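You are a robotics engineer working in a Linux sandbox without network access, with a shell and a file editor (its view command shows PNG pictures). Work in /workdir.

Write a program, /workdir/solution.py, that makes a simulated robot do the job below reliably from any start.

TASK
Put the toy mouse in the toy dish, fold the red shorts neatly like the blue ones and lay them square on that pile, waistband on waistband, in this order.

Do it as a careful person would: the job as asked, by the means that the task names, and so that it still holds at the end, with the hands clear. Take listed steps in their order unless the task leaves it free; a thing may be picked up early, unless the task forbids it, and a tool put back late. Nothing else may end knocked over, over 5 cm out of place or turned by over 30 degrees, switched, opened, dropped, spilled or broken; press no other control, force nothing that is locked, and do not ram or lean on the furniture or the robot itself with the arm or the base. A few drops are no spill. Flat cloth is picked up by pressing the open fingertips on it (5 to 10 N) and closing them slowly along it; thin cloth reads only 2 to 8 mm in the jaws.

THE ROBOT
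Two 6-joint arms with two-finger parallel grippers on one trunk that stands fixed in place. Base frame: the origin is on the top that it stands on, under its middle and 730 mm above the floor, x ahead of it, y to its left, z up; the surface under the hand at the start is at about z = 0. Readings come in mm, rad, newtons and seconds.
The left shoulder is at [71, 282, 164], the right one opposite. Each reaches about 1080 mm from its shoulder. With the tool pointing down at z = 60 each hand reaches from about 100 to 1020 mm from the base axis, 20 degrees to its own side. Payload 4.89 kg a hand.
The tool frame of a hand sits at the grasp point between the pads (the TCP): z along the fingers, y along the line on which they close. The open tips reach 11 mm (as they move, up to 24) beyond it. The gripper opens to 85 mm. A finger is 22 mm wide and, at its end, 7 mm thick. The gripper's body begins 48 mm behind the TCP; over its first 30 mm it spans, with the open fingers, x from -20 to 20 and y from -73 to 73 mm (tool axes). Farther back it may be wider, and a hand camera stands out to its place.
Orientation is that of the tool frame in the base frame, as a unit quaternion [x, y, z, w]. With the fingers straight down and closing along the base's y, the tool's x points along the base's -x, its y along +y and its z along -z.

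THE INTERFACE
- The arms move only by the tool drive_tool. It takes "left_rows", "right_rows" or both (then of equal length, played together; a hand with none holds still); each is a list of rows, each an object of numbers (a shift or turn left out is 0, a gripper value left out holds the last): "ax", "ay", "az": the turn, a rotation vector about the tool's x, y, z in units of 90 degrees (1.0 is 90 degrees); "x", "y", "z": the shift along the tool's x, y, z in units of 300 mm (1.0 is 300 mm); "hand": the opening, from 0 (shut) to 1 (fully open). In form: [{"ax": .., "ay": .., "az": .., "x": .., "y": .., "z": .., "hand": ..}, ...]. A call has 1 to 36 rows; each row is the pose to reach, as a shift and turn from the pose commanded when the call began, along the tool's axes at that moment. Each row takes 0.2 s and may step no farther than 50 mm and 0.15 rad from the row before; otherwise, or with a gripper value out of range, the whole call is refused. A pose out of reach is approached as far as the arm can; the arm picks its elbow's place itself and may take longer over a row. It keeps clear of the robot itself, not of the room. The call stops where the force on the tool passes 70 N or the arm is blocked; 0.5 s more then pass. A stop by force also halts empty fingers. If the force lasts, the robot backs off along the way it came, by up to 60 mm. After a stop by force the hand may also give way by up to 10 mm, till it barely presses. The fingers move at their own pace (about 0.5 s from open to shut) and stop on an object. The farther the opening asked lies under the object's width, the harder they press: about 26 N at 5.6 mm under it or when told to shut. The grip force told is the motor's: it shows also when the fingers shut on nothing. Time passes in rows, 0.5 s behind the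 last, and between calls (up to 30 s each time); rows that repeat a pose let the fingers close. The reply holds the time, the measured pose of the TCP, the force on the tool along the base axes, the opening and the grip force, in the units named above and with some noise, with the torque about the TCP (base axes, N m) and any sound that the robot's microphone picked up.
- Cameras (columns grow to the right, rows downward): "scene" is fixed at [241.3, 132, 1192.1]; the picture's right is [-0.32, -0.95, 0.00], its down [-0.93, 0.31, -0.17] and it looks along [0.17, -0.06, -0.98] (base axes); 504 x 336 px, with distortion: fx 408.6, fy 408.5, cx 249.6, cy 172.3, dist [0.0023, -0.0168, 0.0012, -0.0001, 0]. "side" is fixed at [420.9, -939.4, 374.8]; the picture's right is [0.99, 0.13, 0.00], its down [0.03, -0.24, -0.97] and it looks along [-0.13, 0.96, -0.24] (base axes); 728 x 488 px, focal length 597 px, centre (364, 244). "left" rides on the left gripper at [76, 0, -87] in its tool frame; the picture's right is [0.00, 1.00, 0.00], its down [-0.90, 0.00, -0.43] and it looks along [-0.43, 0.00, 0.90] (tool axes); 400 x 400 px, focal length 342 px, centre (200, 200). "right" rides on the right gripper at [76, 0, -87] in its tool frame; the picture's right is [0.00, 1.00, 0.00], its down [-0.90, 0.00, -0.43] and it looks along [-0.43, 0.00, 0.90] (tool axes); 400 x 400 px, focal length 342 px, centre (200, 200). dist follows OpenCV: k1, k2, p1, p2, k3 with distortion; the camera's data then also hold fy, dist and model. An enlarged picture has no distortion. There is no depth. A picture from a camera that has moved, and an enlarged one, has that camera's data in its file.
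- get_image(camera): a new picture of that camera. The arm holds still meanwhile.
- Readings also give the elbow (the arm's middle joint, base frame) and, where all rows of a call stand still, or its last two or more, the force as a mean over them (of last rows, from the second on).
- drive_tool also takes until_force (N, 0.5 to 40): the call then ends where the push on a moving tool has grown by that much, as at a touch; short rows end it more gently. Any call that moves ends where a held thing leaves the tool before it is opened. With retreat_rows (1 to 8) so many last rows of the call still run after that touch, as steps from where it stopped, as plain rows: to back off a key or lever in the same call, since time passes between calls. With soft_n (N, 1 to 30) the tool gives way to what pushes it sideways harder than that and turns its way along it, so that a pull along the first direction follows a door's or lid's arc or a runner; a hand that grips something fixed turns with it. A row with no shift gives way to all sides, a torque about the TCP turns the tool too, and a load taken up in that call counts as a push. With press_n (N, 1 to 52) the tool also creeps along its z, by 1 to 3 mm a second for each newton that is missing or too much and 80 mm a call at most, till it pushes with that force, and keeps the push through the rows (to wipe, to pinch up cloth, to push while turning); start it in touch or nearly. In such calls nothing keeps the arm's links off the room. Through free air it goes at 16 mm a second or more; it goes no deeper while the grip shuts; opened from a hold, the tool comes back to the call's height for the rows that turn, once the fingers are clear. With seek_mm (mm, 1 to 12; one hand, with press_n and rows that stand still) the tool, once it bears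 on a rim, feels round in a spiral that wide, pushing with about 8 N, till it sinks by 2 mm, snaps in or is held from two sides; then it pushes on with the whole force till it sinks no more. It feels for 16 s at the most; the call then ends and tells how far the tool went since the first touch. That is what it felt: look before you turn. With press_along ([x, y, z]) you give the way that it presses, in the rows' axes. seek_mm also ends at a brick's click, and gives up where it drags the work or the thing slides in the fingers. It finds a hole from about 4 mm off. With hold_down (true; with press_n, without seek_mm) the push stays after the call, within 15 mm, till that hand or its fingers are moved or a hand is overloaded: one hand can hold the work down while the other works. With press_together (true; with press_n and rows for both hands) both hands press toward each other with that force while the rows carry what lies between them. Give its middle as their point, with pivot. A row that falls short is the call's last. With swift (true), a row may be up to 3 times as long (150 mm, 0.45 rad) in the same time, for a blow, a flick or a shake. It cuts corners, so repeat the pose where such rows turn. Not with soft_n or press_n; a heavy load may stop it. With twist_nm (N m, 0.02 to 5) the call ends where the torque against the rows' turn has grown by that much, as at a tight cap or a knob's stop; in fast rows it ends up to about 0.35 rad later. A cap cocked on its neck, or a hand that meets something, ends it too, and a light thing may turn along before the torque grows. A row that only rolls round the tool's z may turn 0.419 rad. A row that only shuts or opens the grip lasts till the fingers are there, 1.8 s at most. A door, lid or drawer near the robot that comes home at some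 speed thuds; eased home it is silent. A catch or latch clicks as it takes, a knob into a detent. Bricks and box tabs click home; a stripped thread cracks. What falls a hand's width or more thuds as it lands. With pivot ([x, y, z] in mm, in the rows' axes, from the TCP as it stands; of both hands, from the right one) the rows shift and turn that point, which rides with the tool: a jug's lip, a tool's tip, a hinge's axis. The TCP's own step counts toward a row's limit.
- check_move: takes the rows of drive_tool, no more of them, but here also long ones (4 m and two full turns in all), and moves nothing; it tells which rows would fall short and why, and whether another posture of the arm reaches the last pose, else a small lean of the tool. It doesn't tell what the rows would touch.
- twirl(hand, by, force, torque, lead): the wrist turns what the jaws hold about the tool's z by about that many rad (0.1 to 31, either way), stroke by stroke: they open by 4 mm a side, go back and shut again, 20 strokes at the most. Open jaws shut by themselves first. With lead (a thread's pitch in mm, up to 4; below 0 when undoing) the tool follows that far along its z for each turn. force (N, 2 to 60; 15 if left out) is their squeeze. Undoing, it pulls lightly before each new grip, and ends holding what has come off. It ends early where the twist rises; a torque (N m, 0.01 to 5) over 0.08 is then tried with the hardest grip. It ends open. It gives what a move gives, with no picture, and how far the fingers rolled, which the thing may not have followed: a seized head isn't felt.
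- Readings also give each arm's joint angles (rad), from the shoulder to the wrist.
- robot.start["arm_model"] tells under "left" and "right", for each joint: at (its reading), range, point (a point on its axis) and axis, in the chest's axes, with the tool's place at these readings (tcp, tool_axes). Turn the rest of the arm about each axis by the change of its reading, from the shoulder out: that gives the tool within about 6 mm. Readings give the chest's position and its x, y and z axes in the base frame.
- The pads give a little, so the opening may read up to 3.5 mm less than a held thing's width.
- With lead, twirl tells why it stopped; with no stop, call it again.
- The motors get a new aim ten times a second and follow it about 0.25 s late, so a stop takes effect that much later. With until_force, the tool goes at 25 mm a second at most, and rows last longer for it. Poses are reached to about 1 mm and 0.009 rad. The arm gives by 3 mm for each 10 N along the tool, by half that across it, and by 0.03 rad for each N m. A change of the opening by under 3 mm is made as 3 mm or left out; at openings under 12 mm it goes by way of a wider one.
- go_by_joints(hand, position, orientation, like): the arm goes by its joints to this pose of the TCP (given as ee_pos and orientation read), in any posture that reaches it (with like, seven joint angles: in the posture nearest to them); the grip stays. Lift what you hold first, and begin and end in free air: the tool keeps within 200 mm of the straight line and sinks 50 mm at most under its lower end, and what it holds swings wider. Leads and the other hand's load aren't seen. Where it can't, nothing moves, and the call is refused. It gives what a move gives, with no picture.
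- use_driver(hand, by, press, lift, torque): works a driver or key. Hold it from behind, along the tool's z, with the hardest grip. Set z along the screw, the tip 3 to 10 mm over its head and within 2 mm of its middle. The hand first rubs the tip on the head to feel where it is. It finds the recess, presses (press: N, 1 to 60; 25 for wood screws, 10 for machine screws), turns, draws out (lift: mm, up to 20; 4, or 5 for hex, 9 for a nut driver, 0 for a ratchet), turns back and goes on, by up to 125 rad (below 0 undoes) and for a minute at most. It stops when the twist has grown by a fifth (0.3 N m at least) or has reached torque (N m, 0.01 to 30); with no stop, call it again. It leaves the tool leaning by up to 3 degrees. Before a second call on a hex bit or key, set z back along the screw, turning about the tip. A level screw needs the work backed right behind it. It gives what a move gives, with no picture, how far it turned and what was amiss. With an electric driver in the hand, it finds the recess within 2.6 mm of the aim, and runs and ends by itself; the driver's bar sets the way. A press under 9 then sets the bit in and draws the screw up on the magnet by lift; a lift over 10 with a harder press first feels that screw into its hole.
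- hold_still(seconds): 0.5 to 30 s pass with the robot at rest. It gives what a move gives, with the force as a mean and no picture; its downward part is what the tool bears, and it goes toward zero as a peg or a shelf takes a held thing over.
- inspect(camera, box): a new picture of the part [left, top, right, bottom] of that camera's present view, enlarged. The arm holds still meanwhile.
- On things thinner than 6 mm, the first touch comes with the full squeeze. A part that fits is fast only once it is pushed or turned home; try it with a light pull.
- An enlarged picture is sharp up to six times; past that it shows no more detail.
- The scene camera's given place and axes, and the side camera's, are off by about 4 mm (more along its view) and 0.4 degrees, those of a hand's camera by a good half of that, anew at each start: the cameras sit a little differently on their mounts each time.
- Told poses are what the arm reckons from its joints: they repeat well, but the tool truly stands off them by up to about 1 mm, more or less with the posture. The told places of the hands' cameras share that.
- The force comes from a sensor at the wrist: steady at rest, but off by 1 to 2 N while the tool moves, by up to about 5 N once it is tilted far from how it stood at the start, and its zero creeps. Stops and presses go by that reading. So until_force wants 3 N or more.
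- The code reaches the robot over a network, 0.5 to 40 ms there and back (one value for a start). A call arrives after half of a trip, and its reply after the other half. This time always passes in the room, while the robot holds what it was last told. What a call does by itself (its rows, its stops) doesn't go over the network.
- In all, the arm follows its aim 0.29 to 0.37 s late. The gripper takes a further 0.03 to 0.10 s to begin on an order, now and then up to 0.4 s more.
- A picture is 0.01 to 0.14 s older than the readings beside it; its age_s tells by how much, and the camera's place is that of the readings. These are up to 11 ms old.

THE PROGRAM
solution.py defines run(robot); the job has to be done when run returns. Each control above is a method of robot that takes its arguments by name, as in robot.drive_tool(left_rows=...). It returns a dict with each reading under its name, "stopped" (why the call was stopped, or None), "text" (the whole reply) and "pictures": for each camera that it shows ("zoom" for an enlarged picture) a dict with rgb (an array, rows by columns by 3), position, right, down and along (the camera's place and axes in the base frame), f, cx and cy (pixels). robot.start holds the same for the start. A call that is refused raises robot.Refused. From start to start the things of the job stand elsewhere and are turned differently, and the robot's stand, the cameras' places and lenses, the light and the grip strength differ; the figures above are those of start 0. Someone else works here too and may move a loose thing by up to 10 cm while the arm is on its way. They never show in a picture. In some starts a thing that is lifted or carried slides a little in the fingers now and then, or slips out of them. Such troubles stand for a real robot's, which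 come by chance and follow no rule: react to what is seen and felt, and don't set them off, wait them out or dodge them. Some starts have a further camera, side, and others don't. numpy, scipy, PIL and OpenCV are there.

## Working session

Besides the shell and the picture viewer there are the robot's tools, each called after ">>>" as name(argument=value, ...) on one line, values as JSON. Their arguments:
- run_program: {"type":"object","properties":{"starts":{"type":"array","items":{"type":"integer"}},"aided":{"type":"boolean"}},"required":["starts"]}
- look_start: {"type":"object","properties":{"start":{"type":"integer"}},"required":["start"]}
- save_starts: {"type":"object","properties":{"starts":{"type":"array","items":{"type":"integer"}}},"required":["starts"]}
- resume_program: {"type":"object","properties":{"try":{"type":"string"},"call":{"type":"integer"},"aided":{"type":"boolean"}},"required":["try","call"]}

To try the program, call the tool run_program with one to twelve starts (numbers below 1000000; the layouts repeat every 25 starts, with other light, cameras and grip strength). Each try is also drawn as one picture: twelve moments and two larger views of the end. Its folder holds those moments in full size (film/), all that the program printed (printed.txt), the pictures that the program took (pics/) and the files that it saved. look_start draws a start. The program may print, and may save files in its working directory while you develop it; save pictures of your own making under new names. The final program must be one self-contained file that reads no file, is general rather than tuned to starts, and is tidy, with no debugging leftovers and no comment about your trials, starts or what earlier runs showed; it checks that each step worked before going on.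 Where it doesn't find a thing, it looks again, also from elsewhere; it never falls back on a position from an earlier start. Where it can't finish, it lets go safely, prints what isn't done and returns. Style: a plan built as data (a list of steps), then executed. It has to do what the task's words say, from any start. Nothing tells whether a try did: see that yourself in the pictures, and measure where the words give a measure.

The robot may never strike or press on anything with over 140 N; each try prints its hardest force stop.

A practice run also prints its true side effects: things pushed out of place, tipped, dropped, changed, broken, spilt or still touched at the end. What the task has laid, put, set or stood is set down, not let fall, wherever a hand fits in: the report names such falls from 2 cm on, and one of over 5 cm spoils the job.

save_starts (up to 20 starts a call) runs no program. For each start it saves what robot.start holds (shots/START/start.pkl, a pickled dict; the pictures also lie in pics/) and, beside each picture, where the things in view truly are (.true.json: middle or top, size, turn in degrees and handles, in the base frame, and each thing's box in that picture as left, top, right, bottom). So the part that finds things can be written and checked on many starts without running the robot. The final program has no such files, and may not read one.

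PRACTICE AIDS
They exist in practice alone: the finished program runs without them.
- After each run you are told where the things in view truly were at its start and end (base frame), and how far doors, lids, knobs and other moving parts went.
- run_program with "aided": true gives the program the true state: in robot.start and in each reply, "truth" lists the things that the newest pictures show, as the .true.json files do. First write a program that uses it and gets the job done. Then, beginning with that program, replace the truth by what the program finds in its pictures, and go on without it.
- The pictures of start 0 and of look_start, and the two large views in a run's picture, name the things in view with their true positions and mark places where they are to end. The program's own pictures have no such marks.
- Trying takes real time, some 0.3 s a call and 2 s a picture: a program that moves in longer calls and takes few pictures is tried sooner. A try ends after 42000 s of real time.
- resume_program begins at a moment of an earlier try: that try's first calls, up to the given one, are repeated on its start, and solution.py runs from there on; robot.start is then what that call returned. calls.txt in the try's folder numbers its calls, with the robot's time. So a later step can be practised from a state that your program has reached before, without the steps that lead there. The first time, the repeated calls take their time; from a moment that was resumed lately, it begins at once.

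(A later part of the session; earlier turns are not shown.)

```bash
cd /workdir && sed -n 1,420p src/e_job.py
```

```text
# ---------------------------------------------------------------------------- the job

class Thing(NamedTuple):
    """What to look for: its colour, least area (mm2), height, and the camera's height for a good look."""
    name: str
    colour: Callable
    least: float
    height: float
    look_from: float


PILE = Thing("pile of blue shorts", TopView.blue, 20000, 28.0, 560.0)
DISH = Thing("toy dish", TopView.yellow, 1200, 27.0, 480.0)
MOUSE = Thing("toy mouse", TopView.purple, 350, 30.0, 480.0)
SHORTS = Thing("red shorts", TopView.red, 12000, 6.0, 700.0)
SEARCH_SPOTS = np.array([(450, 0), (450, 400), (750, 300), (450, -400), (750, -200), (700, 650), (300, 800)], float)

SPREADING = Lay(335.0, 3.5, 0.5, [(-500, 540), (-495, 470), (-415, 415), (-80, 80), (-30, 35), (0, 16)])
SHAKING = SPREADING._replace(taut=500.0, pull=2.5)
DRAPING = Lay(425.0, 0.0, 0.0, [(310, 356), (280, 281), (60, 78), (0, 15)])
UNCOVERING = [(15, 25, 100), (20, 130, 90), (15, 195, 25)]  # along the waistband, away from it, and height
TURNING = [(-205, 86, 14), (-75, 176, 28), (25, 136, 25), (100, 76, 16)]  # along the pile, height, and slack
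TURNING_ALONE = [(-190, 90), (-75, 190), (30, 170), (130, 110), (200, 70), (236, 48)]  # along the pile, and height
SETBACKS = (0.0, 80.0, 130.0, 170.0, 210.0)  # how far short of the pile the shorts may be laid where the arms need that
LEG_GAP = 26.0
NECK_OPENING = 54.0
TOP_LAYER_OPENING = 30.0
HEM_SPOT = (64.0, 180.0)   # where the hand that holds the inner hems ends up, on the pile
NECK_SPOT = (30.0, 246.0)  # and the one that holds the waistband's middle
LEGS_SPOT = (157.0, 98.0)  # where the middle of the legs belongs
FOLD_SPOTS = [(240, 30), (145, 25), (50, 25)]  # where the cross fold is pressed flat
PILE_BOX = np.array([(0, 0), (317, 278)], float)
PANEL = np.array([(30, 30), (240, 30), (160, 195), (30, 195)], float)  # the plain cloth on top of folded shorts


class Job:
    """What is known of the table, and the steps of the job."""

    def __init__(self, robot):
        self.arms = Arms(robot)
        self.eyes = Eyes(self.arms)
        self.pincher = Pincher(self.arms)
        self.last_seen = {}
        self.table = np.array([BASE["left"], BASE["right"], (0.0, 0.0)])
        self.clutter = np.empty((0, 2))
        self.perch = 0.0  # how high the mouse lies on the shorts, should it have fallen onto them
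        self.pile = self.dish = self.mouse = None
        self.view = self.outline = self.marks = None
        self.corners = []
        self.heaped = True  # until both hands have lifted the shorts
        self.uncoverings = 0
        self.waist_toward = None  # where the waistband trails once the shorts were laid out by their legs

    # ------------------------------------------------------------------------ looking round

    def overview(self):
        return TopView([self.eyes.picture("scene")], Frame((450, 100), 0), 900, 10.0, 3.0)

    def wider_table(self, view, spot):
        """The table with the wood that the view shows; its colour is taken round the spot, on the known part if possible."""
        near = length(view.ground - spot) < 260
        known = near & view.filled(self.table)
        return hull(np.vstack([self.table, table_points(view, known if known.sum() > 0.25 * near.sum() else near)]))

    def hints(self, thing, view):
        """Where the view shows something of the thing's colour, the likeliest place first."""
        spots = [middle(hull(patch)) for patch in view.patches(thing.colour(view), thing.least / 4)]
        return sorted(spots, key=lambda spot: depth_in(self.table, spot) < 0)[:2]

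    def places_to_look(self, thing):
        if thing in self.last_seen:
            yield self.last_seen[thing]
        self.arms.travel({hand: Arms.rest(hand) for hand in HANDS})
        yield from self.hints(thing, self.overview())
        yield from SEARCH_SPOTS

    def seek(self, thing, judge):
        """Look down on the thing until it shows whole; gives what the judge makes of the view and its outline."""
        for spot in self.places_to_look(thing):
            for _ in range(3):
                try:
                    picture = self.eyes.look(spot, thing.look_from)
                except Trouble:
                    break
                view = TopView([picture], Frame(spot, 0), 0.75 * thing.look_from, thing.height)
                table = self.wider_table(view, spot)
                patches = [patch for patch in view.patches(thing.colour(view), thing.least)
                           if depth_in(table, middle(hull(patch))) > -20]
                if not patches:
                    break
                centre = middle(hull(patches[0]))
                off_centre, spot = length(centre - spot), centre
                if off_centre < 0.2 * thing.look_from:
                    found = judge(picture, view, patches[0])
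                    if found is not None:
                        self.last_seen[thing], self.table = centre, table
                        return found
        raise Trouble("the %s was not found" % thing.name)

    def survey(self):
        view = self.overview()
        for heap in view.patches(view.red(), SHORTS.least / 4)[:1]:
            self.table = hull(np.vstack([self.table, heap, table_points(view, length(view.ground - middle(heap)) < 260)]))
        for thing in (PILE, DISH, MOUSE, SHORTS):
            for spot in self.hints(thing, view)[:1]:
                self.last_seen[thing] = spot
        self.find_dish()
        self.find_pile()

    def find_pile(self):
        self.pile = self.seek(PILE, lambda picture, view, outline: pile_frame(view, outline))

    def check_pile(self):
        centre = self.pile.world(middle(FOLDED))
        view = TopView([self.eyes.look(centre, PILE.look_from)], Frame(centre, 0), 250, PILE.height, 2.0)
        if has_moved(view, self.pile.world(FOLDED)):
            self.find_pile()

    def find_dish(self):
        self.dish = self.seek(DISH, lambda picture, view, outline: self.dish_in(view, outline))

    @staticmethod
    def dish_in(view, outline):
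        """The dish's rim, from all the yellow that lies round a patch of it."""
        parts = [p for p in view.patches(view.yellow(), 150) if length(p - middle(hull(outline))).max() < 150]
        rim = hull(np.vstack(parts + [outline]))
        return rim if np.abs(box_of(rim)[1] - (150, 110)).max() < 25 else None

    def surface(self, spot, margin=0.0):
        """The height of what lies under a spot: the pile, the dish's floor or the table."""
        if depth_at(self.pile.world(FOLDED), spot) > -margin:
            return PILE_HEIGHT
        return 4.0 if depth_in(self.dish, spot) > 0 else 0.0

    # ------------------------------------------------------------------------ the mouse

    def mouse_in(self, picture, spot):
        """The mouse's frame, if the picture shows it near the spot."""
        for _ in range(2):
            view = TopView([picture], Frame(spot, 0), 130, self.surface(spot) + self.perch + 0.55 * MOUSE_HEIGHT, 1.0)
            body = cv2.morphologyEx(view.purple().astype(np.uint8), cv2.MORPH_OPEN, np.ones((5, 5), np.uint8))
            patches = view.patches(body, MOUSE.least, bridge=8.0)
            if not patches:
                return None
            mouse = mouse_frame(hull(patches[0]))
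            spot = mouse.origin
        return mouse

    def find_mouse(self):
        def judge(picture, view, outline):
            spot = middle(outline)
            ring = spot + 45 * heading(np.arange(0.0, 360.0, 10.0))
            self.perch = 0.0
            if view.sample(np.float32(view.red()), ring[None]).mean() > 0.6:
                spot = self.measure_perch(picture, spot)
            return self.mouse_in(picture, spot)

        self.mouse = self.seek(MOUSE, judge)

    def measure_perch(self, picture, spot):
        """Find from a second viewpoint how high the mouse lies on the shorts; gives its place."""
        rays = []
        for seen in (picture, self.eyes.look(spot + 150 * unit(picture["position"][:2] - middle(self.dish)), MOUSE.look_from)):
            mouse = self.mouse_in(seen, spot)
            if mouse is None:
                return spot
            point = np.r_[mouse.origin, self.surface(mouse.origin) + 0.55 * MOUSE_HEIGHT]
            rays.append((mouse.origin, (seen["position"] - point)[:2] / (seen["position"] - point)[2]))
        (first, first_slope), (second, second_slope) = rays
        self.perch = np.clip(dot(second - first, first_slope - second_slope) / length(first_slope - second_slope) ** 2, 0, 130)
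        return first + self.perch * first_slope

    def mouse_plan(self, goal):
        """The hand, and its poses at the mouse and in the goal's frame; it leans the same way in both, as little as it can."""
        choices = []
        for hand in HANDS:
            picks, places, costs = [], [], []
            for flip, pitch, slant, turn in itertools.product((0, 180), (0, -12, 12, -24, 24, -36, 36, -48, 48), (0, -12, 12),
                                                              range(0, 360, 15)):
                for poses, spot, yaw in ((picks, self.mouse.origin, self.mouse.yaw + 90 + flip),
                                         (places, goal.origin, goal.yaw + 90 + turn)):
                    poses.append(pose(spot, self.surface(spot) + 1, yaw, Frame((0, 0), yaw).world((slant, pitch))))
                costs.append(abs(pitch) + 3 * abs(slant) + 3 * abs(np.sin(np.radians(turn))))
            costs, resting = np.array(costs), np.tile(Arms.rest(OTHER[hand]), (len(costs), 1))
            for poses in (np.array(picks), np.array(places)):
                for lift in (0, 110):
                    pair = [raised(poses, lift), resting][::1 if hand == "left" else -1]
                    costs += 20 * misses(np.stack(pair, 1)).max(1)
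                roll = np.abs(posture(hand, poses)[3])
                costs += 0.02 * roll + 20 * np.maximum(roll - 150, 0)
            best = np.argmin(costs)
            choices.append((costs[best], hand, raised(picks[best], self.perch), places[best]))
        cost, hand, pick, place = min(choices, key=lambda choice: choice[0])
        if cost > 20 * MAX_MISS:
            raise Trouble("no hand reaches both the mouse and its place")
        return hand, pick, place

    def mouse_goal(self):
        """The dish's frame, or one on bare table that both hands reach if the mouse has to change hands."""
        dish = box_of(self.dish)[0]
        with contextlib.suppress(Trouble):
            self.mouse_plan(dish)
            return dish
        self.look_at_shorts()
        spots = np.array(list(itertools.product(range(380, 700, 20), range(-300, 301, 20))), float)
        room = [depth_in(self.table, spots)] + [-depth_in(taken, spots) for taken in (self.dish, self.outline, self.pile.world(FOLDED))]
        return Frame(spots[np.argmax(np.minimum(np.min(room, 0), 80) - 0.1 * length(spots))], 0.0)

    def hover(self, hand, goal, **options):
        """Bring one hand above a pose, and give that pose with its yaw as the hand now counts it."""
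        self.arms.travel({hand: raised(goal, 110), OTHER[hand]: Arms.rest(OTHER[hand])}, **options)
        return raised(self.arms.aim[hand], -110)

    def move_mouse(self):
        arms, goal = self.arms, self.mouse_goal()
        for _ in range(3):
            hand, pick, place = self.mouse_plan(goal)
            pick = self.hover(hand, touching(pick, 21.0), openings={hand: 58.0})
            arms.move({hand: [raised(pick, 48)]})
            before, self.mouse = self.mouse, self.mouse_in(self.eyes.picture(hand), self.mouse.origin)
            if self.mouse is None:
                raise Trouble("the mouse is no longer where it lay")
            if length(self.mouse.origin - before.origin) < 7 and abs(wrap(2 * (self.mouse.yaw - before.yaw))) < 40:
                break
        arms.move({hand: [raised(pick, 25)]})
        arms.move({hand: [pick]}, step=5.0, until_force=8.0)
        arms.grip({hand: 15.0})
        arms.begin_trail()
        arms.move({hand: [raised(arms.aim[hand], 70)]}, step=24.0)
        if arms.opening(hand) < 17:
            raise Trouble("the jaws missed the mouse")
        ends = np.array([pick[:2], place[:2]]) - BASE[hand]
        straight = length(ends.mean(0)) - length(ends).mean()
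        place = self.hover(hand, touching(place, 21.0), step=42.0, bends=(straight, straight / 2, 0.0, 120.0))
        if depth_in(self.dish, goal.origin) > 0:
            place = self.over_dish(hand, place)
        arms.move({hand: [raised(place, 35)]})
        arms.move({hand: [raised(place, -3)]}, step=5.0, until_force=4.0)
        arms.grip({hand: 46.0})
        arms.move({hand: [raised(arms.aim[hand], 90)]}, step=30.0)
        self.last_seen[MOUSE] = place[:2]

    def over_dish(self, hand, place):
        """Make sure with the mouse in hand that the dish is still below, and follow it if it is not."""
        view = TopView([self.eyes.picture(hand)], Frame(place[:2], 0), 260, DISH.height)
        depths = depth_in(self.dish, view.ground[view.yellow()])
        if (depths < -14).sum() * view.grain**2 < 600 and len(depths) * view.grain**2 > 1500:
            return place
        view = TopView([self.eyes.look(place[:2], 560.0, (hand,), 15.0)], Frame(place[:2], 0), 300, DISH.height)
        rims = [self.dish_in(view, patch) for patch in view.patches(view.yellow(), DISH.least)[:1]]
        if rims and rims[0] is not None:
            place[:2] += middle(rims[0]) - middle(self.dish)
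            self.dish, self.last_seen[DISH] = rims[0], middle(rims[0])
        return self.hover(hand, place, step=42.0)

    def look_at_mouse(self):
        self.find_mouse()
        if length(self.mouse.origin - middle(self.dish)) < 200:
            self.find_dish()

    def mouse_is_in_dish(self):
        return depth_in(self.dish, self.mouse.origin) > 18

    # ------------------------------------------------------------------------ spreading

    def relief(self, places):
        """How high cloth lies at these places."""
        return SHORTS.height + PILE_HEIGHT * np.clip(1 + depth_in(self.pile.world(FOLDED), places) / 40, 0, 1)

    def look_at_shorts(self):
        """Get a view of the whole of the red shorts, their outline, and such marks of theirs as show."""
        def judge(picture, view, outline):
            centre, pictures = middle(hull(outline)), [picture]
            half = length(outline - centre).max() + 25
            if half < 240:
                pictures.insert(0, self.eyes.enlarged(picture, centre, half))
            for looks_left in (3, 2, 1, 0):
                view = TopView(pictures, Frame(centre, 0), half + 80, self.relief, 1.0)
                outline = view.patches(view.red(), 0)[0]
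                cut = view.cut_off(outline)
                if not len(cut) or not looks_left:
                    return view, smooth(outline, 2.0)
                pictures.append(self.eyes.look(cut[len(cut) * looks_left // 4], SHORTS.look_from - 60))

        self.view, self.outline = self.seek(SHORTS, judge)
        self.marks, self.corners = None, []
        if self.waist_toward is not None:
            self.corners = edge_corners(self.outline, self.waist_toward)
        elif self.heaped:
            self.corners = waist_corners(self.view, self.outline)
        elif marks := spread_marks(self.outline, self.pile.yaw):
            self.marks, self.corners = marks, marks.corners

    def glance(self, hand):
        """Make sure, just above the shorts, that they still lie where they were seen."""
        view = TopView([self.eyes.picture(hand)], Frame(self.arms.aim[hand][:2], 0), 130, self.relief, 2.0)
        if has_moved(view, self.outline):
            raise Trouble("the shorts are no longer where they lay")

    def clear_places(self):
        """Frames in which the shorts have room to lie spread beside the pile, with what speaks against each."""
        places, posts = [], np.array([BASE["left"], BASE["right"], (0.0, 0.0)])
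        grid = np.array(list(itertools.product(range(120, 600, 20), range(-1100, 100, 20))))
        necks = self.pile.world(grid)
        for turn in range(-40, 41, 10):
            axes = Frame((0, 0), self.pile.yaw + turn)

            def overlap(points, margin):
                return np.maximum(depth_in(SPREAD, axes.local(points - necks[:, None])).max(1) + margin, 0)

            cost = (4 * np.maximum(18 - depth_in(self.table, necks[:, None] + axes.world(SPREAD)).min(1), 0)
                    + 5 * overlap(np.vstack([self.dish, self.clutter]), 35) + 2 * overlap(posts, 140) + 5 * overlap(posts, 120)
                    + 0.4 * overlap(evenly(self.pile.world(FOLDED), 30), 15) + 0.4 * abs(turn)
                    + 0.2 * np.maximum(-500 - grid[:, 1], 0))
            for hand, spots in (("left", necks + axes.world((-430, 0))), ("right", necks)):
                cost += np.maximum(np.abs(length(spots - BASE[hand]) - 560) - 270, 0)
            places += [(cost[k], Frame(necks[k], axes.yaw)) for k in np.argsort(cost)[:40:8]]
        return sorted(places, key=lambda place: place[0])

    def look_for_room(self):
        """Look over the table beyond the dish, and note what else stands there."""
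        spot = middle(self.dish) + 320 * unit(middle(self.dish) - self.pile.world(middle(FOLDED)))
        view = TopView([self.eyes.look(spot, SHORTS.look_from)], Frame(spot, 0), 420, 0.0, 3.0)
        self.table = self.wider_table(view, spot)
        for patch in view.patches(view.foreign(), 1500):
            points = evenly(patch, 25.0)
            self.clutter = np.vstack([self.clutter, points[depth_in(self.table, points) > 0]])

    def spreading_plan(self, pairs, lay):
        """Grips, path and place for laying the shorts out such that they can be taken up again, and the worst miss in that.

        pairs lists the pairs of grips to choose from, each with what speaks against it."""
        plans = []
        for (cost, frame), (penalty, pair) in itertools.product(self.clear_places()[:14], pairs):
            if plans and cost + penalty + 10 > min(plan[0] for plan in plans):
                continue
            grips = dict(zip(HANDS, sorted(pair, key=lambda grip: -frame.local(grip.spot)[1])))
            path = hanging_path(grips, frame, lay, self.surface)
            missed = np.array([path.miss, self.draping_plan(frame.world((-440, 0)), frame.world((10, 0)))[1].miss])
            plans.append((cost + penalty + 10 * np.maximum(missed - 6, 0).sum(), grips, path, frame, missed.max()))
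        return min(plans, key=lambda plan: plan[0])[1:]

    def lay_out(self, pairs, lay):
        """Take the shorts up with both hands, let them hang and lay them out on free table; gives that place."""
        grips, path, frame, miss = self.spreading_plan(pairs, lay)
        if miss > MAX_MISS - 3:
            self.look_for_room()
            grips, path, frame, miss = self.spreading_plan(pairs, lay)
        self.pincher.take(grips, path, self.glance)
        self.heaped, self.waist_toward, self.last_seen[SHORTS] = False, None, frame.world((-220, 0))
        self.pincher.hang_and_lay(frame, lay, self.surface)
        return frame

    def top_grip(self, spot, yaw, **more):
        return Grip(spot, self.surface(spot, 25), yaw, **more)

    def draw(self, grip, way, away=(0.0, 0.0)):
        """Pinch cloth with the hand that is better placed, take it through the way and let it go."""
        hand, path = best_hand(grip, way)
        self.pincher.take({hand: grip}, path, self.glance)
        self.pincher.carry(path, 2, 2 + len(way), [hand])
        self.pincher.release([hand], away)

    def uncover(self, corner):
        """Lift what lies on the far end of the waistband, and lay it away from it."""
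        tip = farthest(self.outline, bearing(corner.edge + 0.3 * corner.inward))
        into = bearing(middle(self.outline) - tip)
        spot = tip + 28 * heading(into)
        self.draw(self.top_grip(spot, into + 90),
                  [pose(spot + along * corner.edge + away * corner.inward, z, into + 90) for along, away, z in UNCOVERING])

    def shake_out(self):
        """Lay the shorts out by the top layer at two far points: the ends of the legs if they show, else what trailed last."""
        inner = cv2.erode(np.uint8(self.view.filled(self.outline)), cv2.getStructuringElement(cv2.MORPH_ELLIPSE, (33, 33)))
        points, legs, pairs = self.view.ground[inner > 0], leg_tips(self.outline), []
        trailing = [(200 + abs(turn), [farthest(self.outline, self.pile.yaw + 180 + turn + side) for side in (48, -48)])
                    for turn in (0, 35, -35, 70, -70, 120, -120, 180)]
        for penalty, tips in ([(0, legs)] if legs else []) + trailing:
            first, second = (points[np.argmin(length(points - tip))] for tip in tips)
            if length(first - second) > 150:
                yaw = bearing(first - second) + 90
                pairs.append((penalty, [self.top_grip(spot, yaw, opening=TOP_LAYER_OPENING) for spot in (first, second)]))
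        frame = self.lay_out(pairs, SHAKING)
        if legs:
            self.waist_toward = frame.yaw + 180

    def open_up(self):
        if self.heaped and self.corners and self.uncoverings < 2:
            self.uncoverings += 1
            self.uncover(self.corners[0])
        else:
            self.shake_out()

    def waist_shows(self):
        return len(self.corners) == 2

    def spread(self):
        """The waist corners are pinched across the band, or on the slant where the arms need it."""
        self.lay_out([(penalty, [self.top_grip(c.point + 13 * c.edge + 17 * c.inward, bearing(c.inward + skew * c.edge))
                                 for c in self.corners]) for skew, penalty in ((0.0, 0), (1.7, 40))], SPREADING)

    def lie_spread(self):
        if not self.marks or self.marks.gap > 14:
            return False
        hems = self.marks.hems
        return (np.abs(hems[:, 0] + 450).max() < 50 and hems[0, 1] - hems[1, 1] < 150
                and self.draping_plan(self.marks.frame.world((-450, 0)), self.marks.frame.origin)[1].miss <= MAX_MISS)

    # ------------------------------------------------------------------------ leg on leg

    def close_legs(self):
        """Draw one leg's inner hem up to the other's, so that one hand can gather both."""
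        frame, hems = self.marks.frame, self.marks.hems
        moved = int(hems[1, 0] > hems[0, 0])
        outward = frame.yaw + (90 if moved == 0 else -90)
        point = frame.world(hems[moved] + (22, 0))
        grip = edge_grip(point, self.surface(point, 10), outward, 28.0)
        goal = grip.spot + (hems[1 - moved] - hems[moved]) @ frame.axes + LEG_GAP * heading(outward)
```

```bash
cd /workdir && sed -n 421,900p src/e_job.py; ls dev; cat dev/full.sh dev/res.sh
```

```text
        self.draw(grip, [pose(goal, self.surface(goal, 20) + z, outward) for z in (25, 8)])

    def legs_lie_close(self):
        return self.lie_spread() and self.marks.hems[0, 1] - self.marks.hems[1, 1] < 42

    def hem_frame(self, setback, repeats=0):
        """The frame for draping; each repeated pinch gathers more waistband, which then falls out past the hand."""
        return Frame(self.pile.world(np.subtract(HEM_SPOT, (0, setback))), self.pile.yaw + (-4.0, -2.0, -0.5)[repeats])

    def draping_plan(self, hems, neck, gap=20.0):
        """Grips on the centre line, their path and the setback: the left hand gathers both inner hems, the right the waistband."""
        up = unit(neck - hems)
        grips = {"left": self.top_grip(hems + 25 * up, bearing(up) + 90, opening=min(gap + 50, 85.0), reads=(2.6, 24.0)),
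                 "right": self.top_grip(neck - 12 * up, bearing(up) + 90, opening=NECK_OPENING, reads=(4.8, 7.3),
                                        deeper=-10 * up)}
        for setback in SETBACKS:
            frame = self.hem_frame(setback)
            if length(frame.world((DRAPING.course[0][0], -DRAPING.taut)) - BASE["right"]) < FULL_REACH:
                break
        return grips, hanging_path(grips, frame, DRAPING, self.surface), setback

    def drape(self):
        self.check_pile()
        frame, hems = self.marks.frame, self.marks.hems
        grips, path, setback = self.draping_plan(frame.world((hems[:, 0].max(), hems[:, 1].mean())), frame.origin,
                                                 hems[0, 1] - hems[1, 1])
        repeats = self.pincher.take(grips, path, self.glance)
        self.last_seen[SHORTS] = self.pile.world((150, -50))
        self.pincher.hang_and_lay(self.hem_frame(setback, repeats["right"]), DRAPING, self.surface)

    def shortfall(self):
        """The way from the legs to their place in the pile's axes, or None unless the shorts lie smoothly leg on leg."""
        found = match(HALVED, self.pile.local(self.outline), [0.0])
        return LEGS_SPOT - found.frame.world((150, 350)) if found.outward < 26 and found.inward < 34 else None

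    def lie_in_line(self):
        way = self.shortfall()
        return way is not None and way[1] > -25 and abs(way[0]) < 25 + 0.2 * max(way[1], 0)

    def draw_legs_up(self):
        """Take both hems by their middle and draw the shorts along until the legs lie in their place."""
        way = self.shortfall()
        local = self.pile.local(self.outline)
        point = self.pile.world(farthest(local[np.abs(local[:, 0] + way[0] - LEGS_SPOT[0]) < 8], 90.0))
        grip = edge_grip(point, self.surface(point, 10), self.pile.yaw - 90, 56.0)
        ends = np.array([grip.closed()[:2], point + (way - (0, 5)) @ self.pile.axes])
        self.draw(grip, [pose((0.8, 0.2) @ ends, PILE_HEIGHT + 25, grip.yaw), pose(ends[1], PILE_HEIGHT + 12, grip.yaw)],
                  20 * self.pile.axes[1])

    def legs_lie_on_pile(self):
        return self.lie_in_line() and self.shortfall()[1] < 25

    # ------------------------------------------------------------------------ the waist over the legs

    def band_frame(self):
        """The frame of the doubled waistband's edge, from the centre fold to the side seams."""
        corners = [farthest(self.outline, self.pile.yaw + turn) for turn in (-135, -55)]
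        return Frame(corners[0], bearing(corners[1] - corners[0]))

    def waist_grips(self):
        """Grips on the ends of the doubled waistband: the left hand at the centre fold, the right at the side seams."""
        band, grips = self.band_frame(), {}
        for hand, side, level, bite, reads in (("left", 1, 20.0, 30.0, HOLDING), ("right", -1, 33.0, 50.0, (4.2, 24.0))):
            point = farthest(self.outline[np.abs(band.local(self.outline)[:, 1] - level) < 6], band.yaw + 90 + 90 * side)
            grips[hand] = edge_grip(point, self.surface(point, 10), band.yaw + 90 - 80 * side, bite, reads)
        return grips

    def turning(self, holding):
        """Ways from the hands' poses that take the waistband over the legs; the hands turn outward as it does."""
        span, ways = length(holding["left"][:2] - holding["right"][:2]), {}
        for hand, side, across in (("left", 1, NECK_SPOT[0]), ("right", -1, NECK_SPOT[0] + span)):
            across = self.pile.local(holding[hand][:2])[0], across
            ways[hand] = [pose(self.pile.world((np.interp(w, (-250, 100), across) + side * slack / 2, w)), z,
                               holding[hand][3] + side * np.interp(w, (-250, 100), (0, 140))) for w, z, slack in TURNING]
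        return ways

    def last_stroke(self, here):
        """Ways in which the left hand draws the waistband on to its place while the right one withdraws."""
        return {"left": [pose(self.pile.world(np.add(NECK_SPOT, (0, w))), z, here["left"][3]) for w, z in ((-45, 68), (0, 48))],
                "right": [pose(here["right"][:2] - 60 * self.pile.axes[1], here["right"][2] + 60, here["right"][3])] * 2}

    def turn_waist(self):
        grips = self.waist_grips()
        ways = self.turning({hand: grip.closed() for hand, grip in grips.items()})
        stroke = self.last_stroke({hand: ways[hand][-1] for hand in HANDS})
        path = carry_path(grips, {hand: ways[hand] + stroke[hand] for hand in HANDS})
        if path.miss < MAX_MISS - 4:
            self.turn_by_the_ends(grips, path)
        else:
            self.turn_by_the_middle()
        self.last_seen[SHORTS] = self.pile.world(middle(FOLDED))
        self.press_fold()

    def turn_by_the_ends(self, grips, path):
        self.pincher.take(grips, path, self.glance)
        path = self.arms.clear_path(self.turning(self.arms.aim))
        for first, last in ((0, 2), (2, 4)):
            self.pincher.carry(path, first, last, HANDS, step=35.0)
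        self.pincher.release(["right"], (25.0, -30.0) @ self.pile.axes)
        self.arms.move(self.last_stroke(self.arms.aim), step=30.0)
        self.pincher.release(["left"])

    def turn_by_the_middle(self):
        """With one hand, where the other does not reach."""
        pile, band = self.pile, self.band_frame()
        point = farthest(self.outline[np.abs(band.local(self.outline)[:, 0] - 85) < 10], band.yaw - 90)
        grip = edge_grip(point, self.surface(point, 10), band.yaw + 90, 48.0)
        begin, end = (pile.local(grip.closed()[:2])[0], grip.yaw), (100.0, grip.yaw + wrap(pile.yaw - band.yaw))
        way = []
        for along, z in TURNING_ALONE:
            across, yaw = (np.interp(along, (-250, 100), pair) for pair in zip(begin, end))
            way.append(pose(pile.world((across, along)), z, yaw))
        self.draw(grip, way, 20 * pile.axes[1])

    def press_fold(self):
        """Press the cross fold flat, lightly and with open fingertips."""
        arms = self.arms
        spots = [pose(self.pile.world(spot), PILE_HEIGHT - 7, self.pile.yaw) for spot in FOLD_SPOTS]
        hand, path = best_hand(Grip(spots[0][:2], PILE_HEIGHT, self.pile.yaw), spots)
        arms.travel(dict(zip(HANDS, path.keys[0])), {hand: 60.0})
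        for down in self.pincher.counted(path.keys[3:])[:, HANDS.index(hand)]:
            arms.move({hand: [raised(arms.aim[hand], max(down[2] + 62 - arms.aim[hand][2], 0)), raised(down, 62), raised(down, 37)]})
            arms.move({hand: [down]}, step=8.0, until_force=8.0)
        arms.move({hand: [raised(arms.aim[hand], 70)]})

    def lie_folded(self):
        local = self.pile.local(self.outline)
        beyond = (np.array([local.min(0), local.max(0)]) - PILE_BOX) * [[-1], [1]]
        return (beyond.max() < 22 and beyond.min() > -28 and match(FOLDED, local, [0.0]).inward < 24
                and creased_share(self.view, self.pile.world(PANEL)) < 0.07)


# ---------------------------------------------------------------------------- the plan

class Step(NamedTuple):
    words: str
    act: Callable
    worked: Callable  # whether the latest look shows its result
    tries: int


class Task(NamedTuple):
    words: str
    look: Callable
    steps: list


CARRY_MOUSE = Step("carry the mouse to the dish", Job.move_mouse, Job.mouse_is_in_dish, 6)
PLAN = [
    Task("put the toy mouse in the toy dish", Job.look_at_mouse, [CARRY_MOUSE]),
    Task("fold the red shorts onto the pile", Job.look_at_shorts, [
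        Step("bring both waist corners into view", Job.open_up, Job.waist_shows, 14),
        Step("spread the shorts by their waistband", Job.spread, Job.lie_spread, 9),
        Step("draw the legs together", Job.close_legs, Job.legs_lie_close, 8),
        Step("lay the shorts leg on leg in line with the pile", Job.drape, Job.lie_in_line, 6),
        Step("draw the legs up onto the pile", Job.draw_legs_up, Job.legs_lie_on_pile, 6),
        Step("turn the waist over onto the legs", Job.turn_waist, Job.lie_folded, 4)]),
    Task("make sure that the mouse is still in the dish", Job.look_at_mouse, [CARRY_MOUSE]),
]
MISHAPS = (Trouble, ValueError, IndexError, ZeroDivisionError, cv2.error)  # odd outlines may leave nothing to measure


def next_step(job, task):
    """Look, and give the step after the last one whose result shows; None if that is the task's last."""
    task.look(job)
    following = None
    for step in reversed(task.steps):
        if step.worked(job):
            break
        following = step
    return following


def carry_out(job, task):
    """Take the step that the table calls for until the task is done; it is not begun anew once its last step is spent."""
    tried = []
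    while step := next_step(job, task):
        for needed in (step, task.steps[-1]):
            if tried.count(needed) == needed.tries:
                raise Trouble("it did not work to " + needed.words)
        tried.append(step)
        try:
            step.act(job)
        except MISHAPS as mishap:
            print("Could not %s: %s." % (step.words, mishap))
            job.pincher.put_back()


def run(robot):
    job, left = Job(robot), list(PLAN)
    try:
        job.survey()
        while left:
            carry_out(job, left[0])
            left.pop(0)
    except MISHAPS as mishap:
        print("Stopped: %s." % mishap)
    for task in left:
        print("Not done: %s." % task.words)
    try:
        job.arms.travel({hand: Arms.rest(hand) for hand in HANDS})
    except Trouble as trouble:
        print("The hands are not back at rest: %s." % trouble)
all.py
b1.py
cal.py
chk.py
dmap.py
drp.py
dry.py
drym.py
ed.py
fake.py
full.sh
geo.py
jit.py
jit2.py
kin.py
last.py
lay.py
lay2.py
lg.sh
lib.py
mont.py
motion.py
neck.py
off.py
outl.py
pinches.py
plc.py
rect.py
res.sh
rh.sh
rs.sh
rsm.py
s21.py
s21b.py
s21c.py
s21d.py
s21e.py
s21f.py
samples.pkl
show.py
t59.py
tags.py
tbl.py
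tips.py
turn.py
turn1.py
views.py
vw.py
x.sh
xl.py
xl2.py
xl3.py
xl4.py
#!/bin/bash
cat /workdir/src/[a-y]_*.py /workdir/dev/xl3.py /workdir/dev/xl2.py /workdir/dev/xl4.py > /workdir/solution.py
[ -n "$1" ] && cat - >> /workdir/solution.py
mkdir -p /tmp/smoke; cd /tmp/smoke; python3 -c "
import sys,runpy;sys.path.insert(0,'/workdir/dev')
from fake import Fake
runpy.run_path('/workdir/solution.py')['run'](Fake(4))" 2>&1 | tail -5 | cut -c1-300
python3 -m pyflakes /workdir/solution.py 2>/dev/null | grep -i undefined
date
#!/bin/bash
# res.sh RUN START <<'E' def exp(j,a): ... E
{ python3 /workdir/dev/rsm.py $1 $2; cat; cat <<'F'
def body(j,a):
    restore(j); out=traced(j); tell_release(j); j.last_seen[PILE]=j.pile.world((150,130)); j.last_seen[SHORTS]=j.pile.world((150,0)); j.last_seen[DISH]=middle(j.dish)
    try: exp(j,a)
    finally: finish(j,out)
F
} | /workdir/dev/full.sh x | tail -2
```

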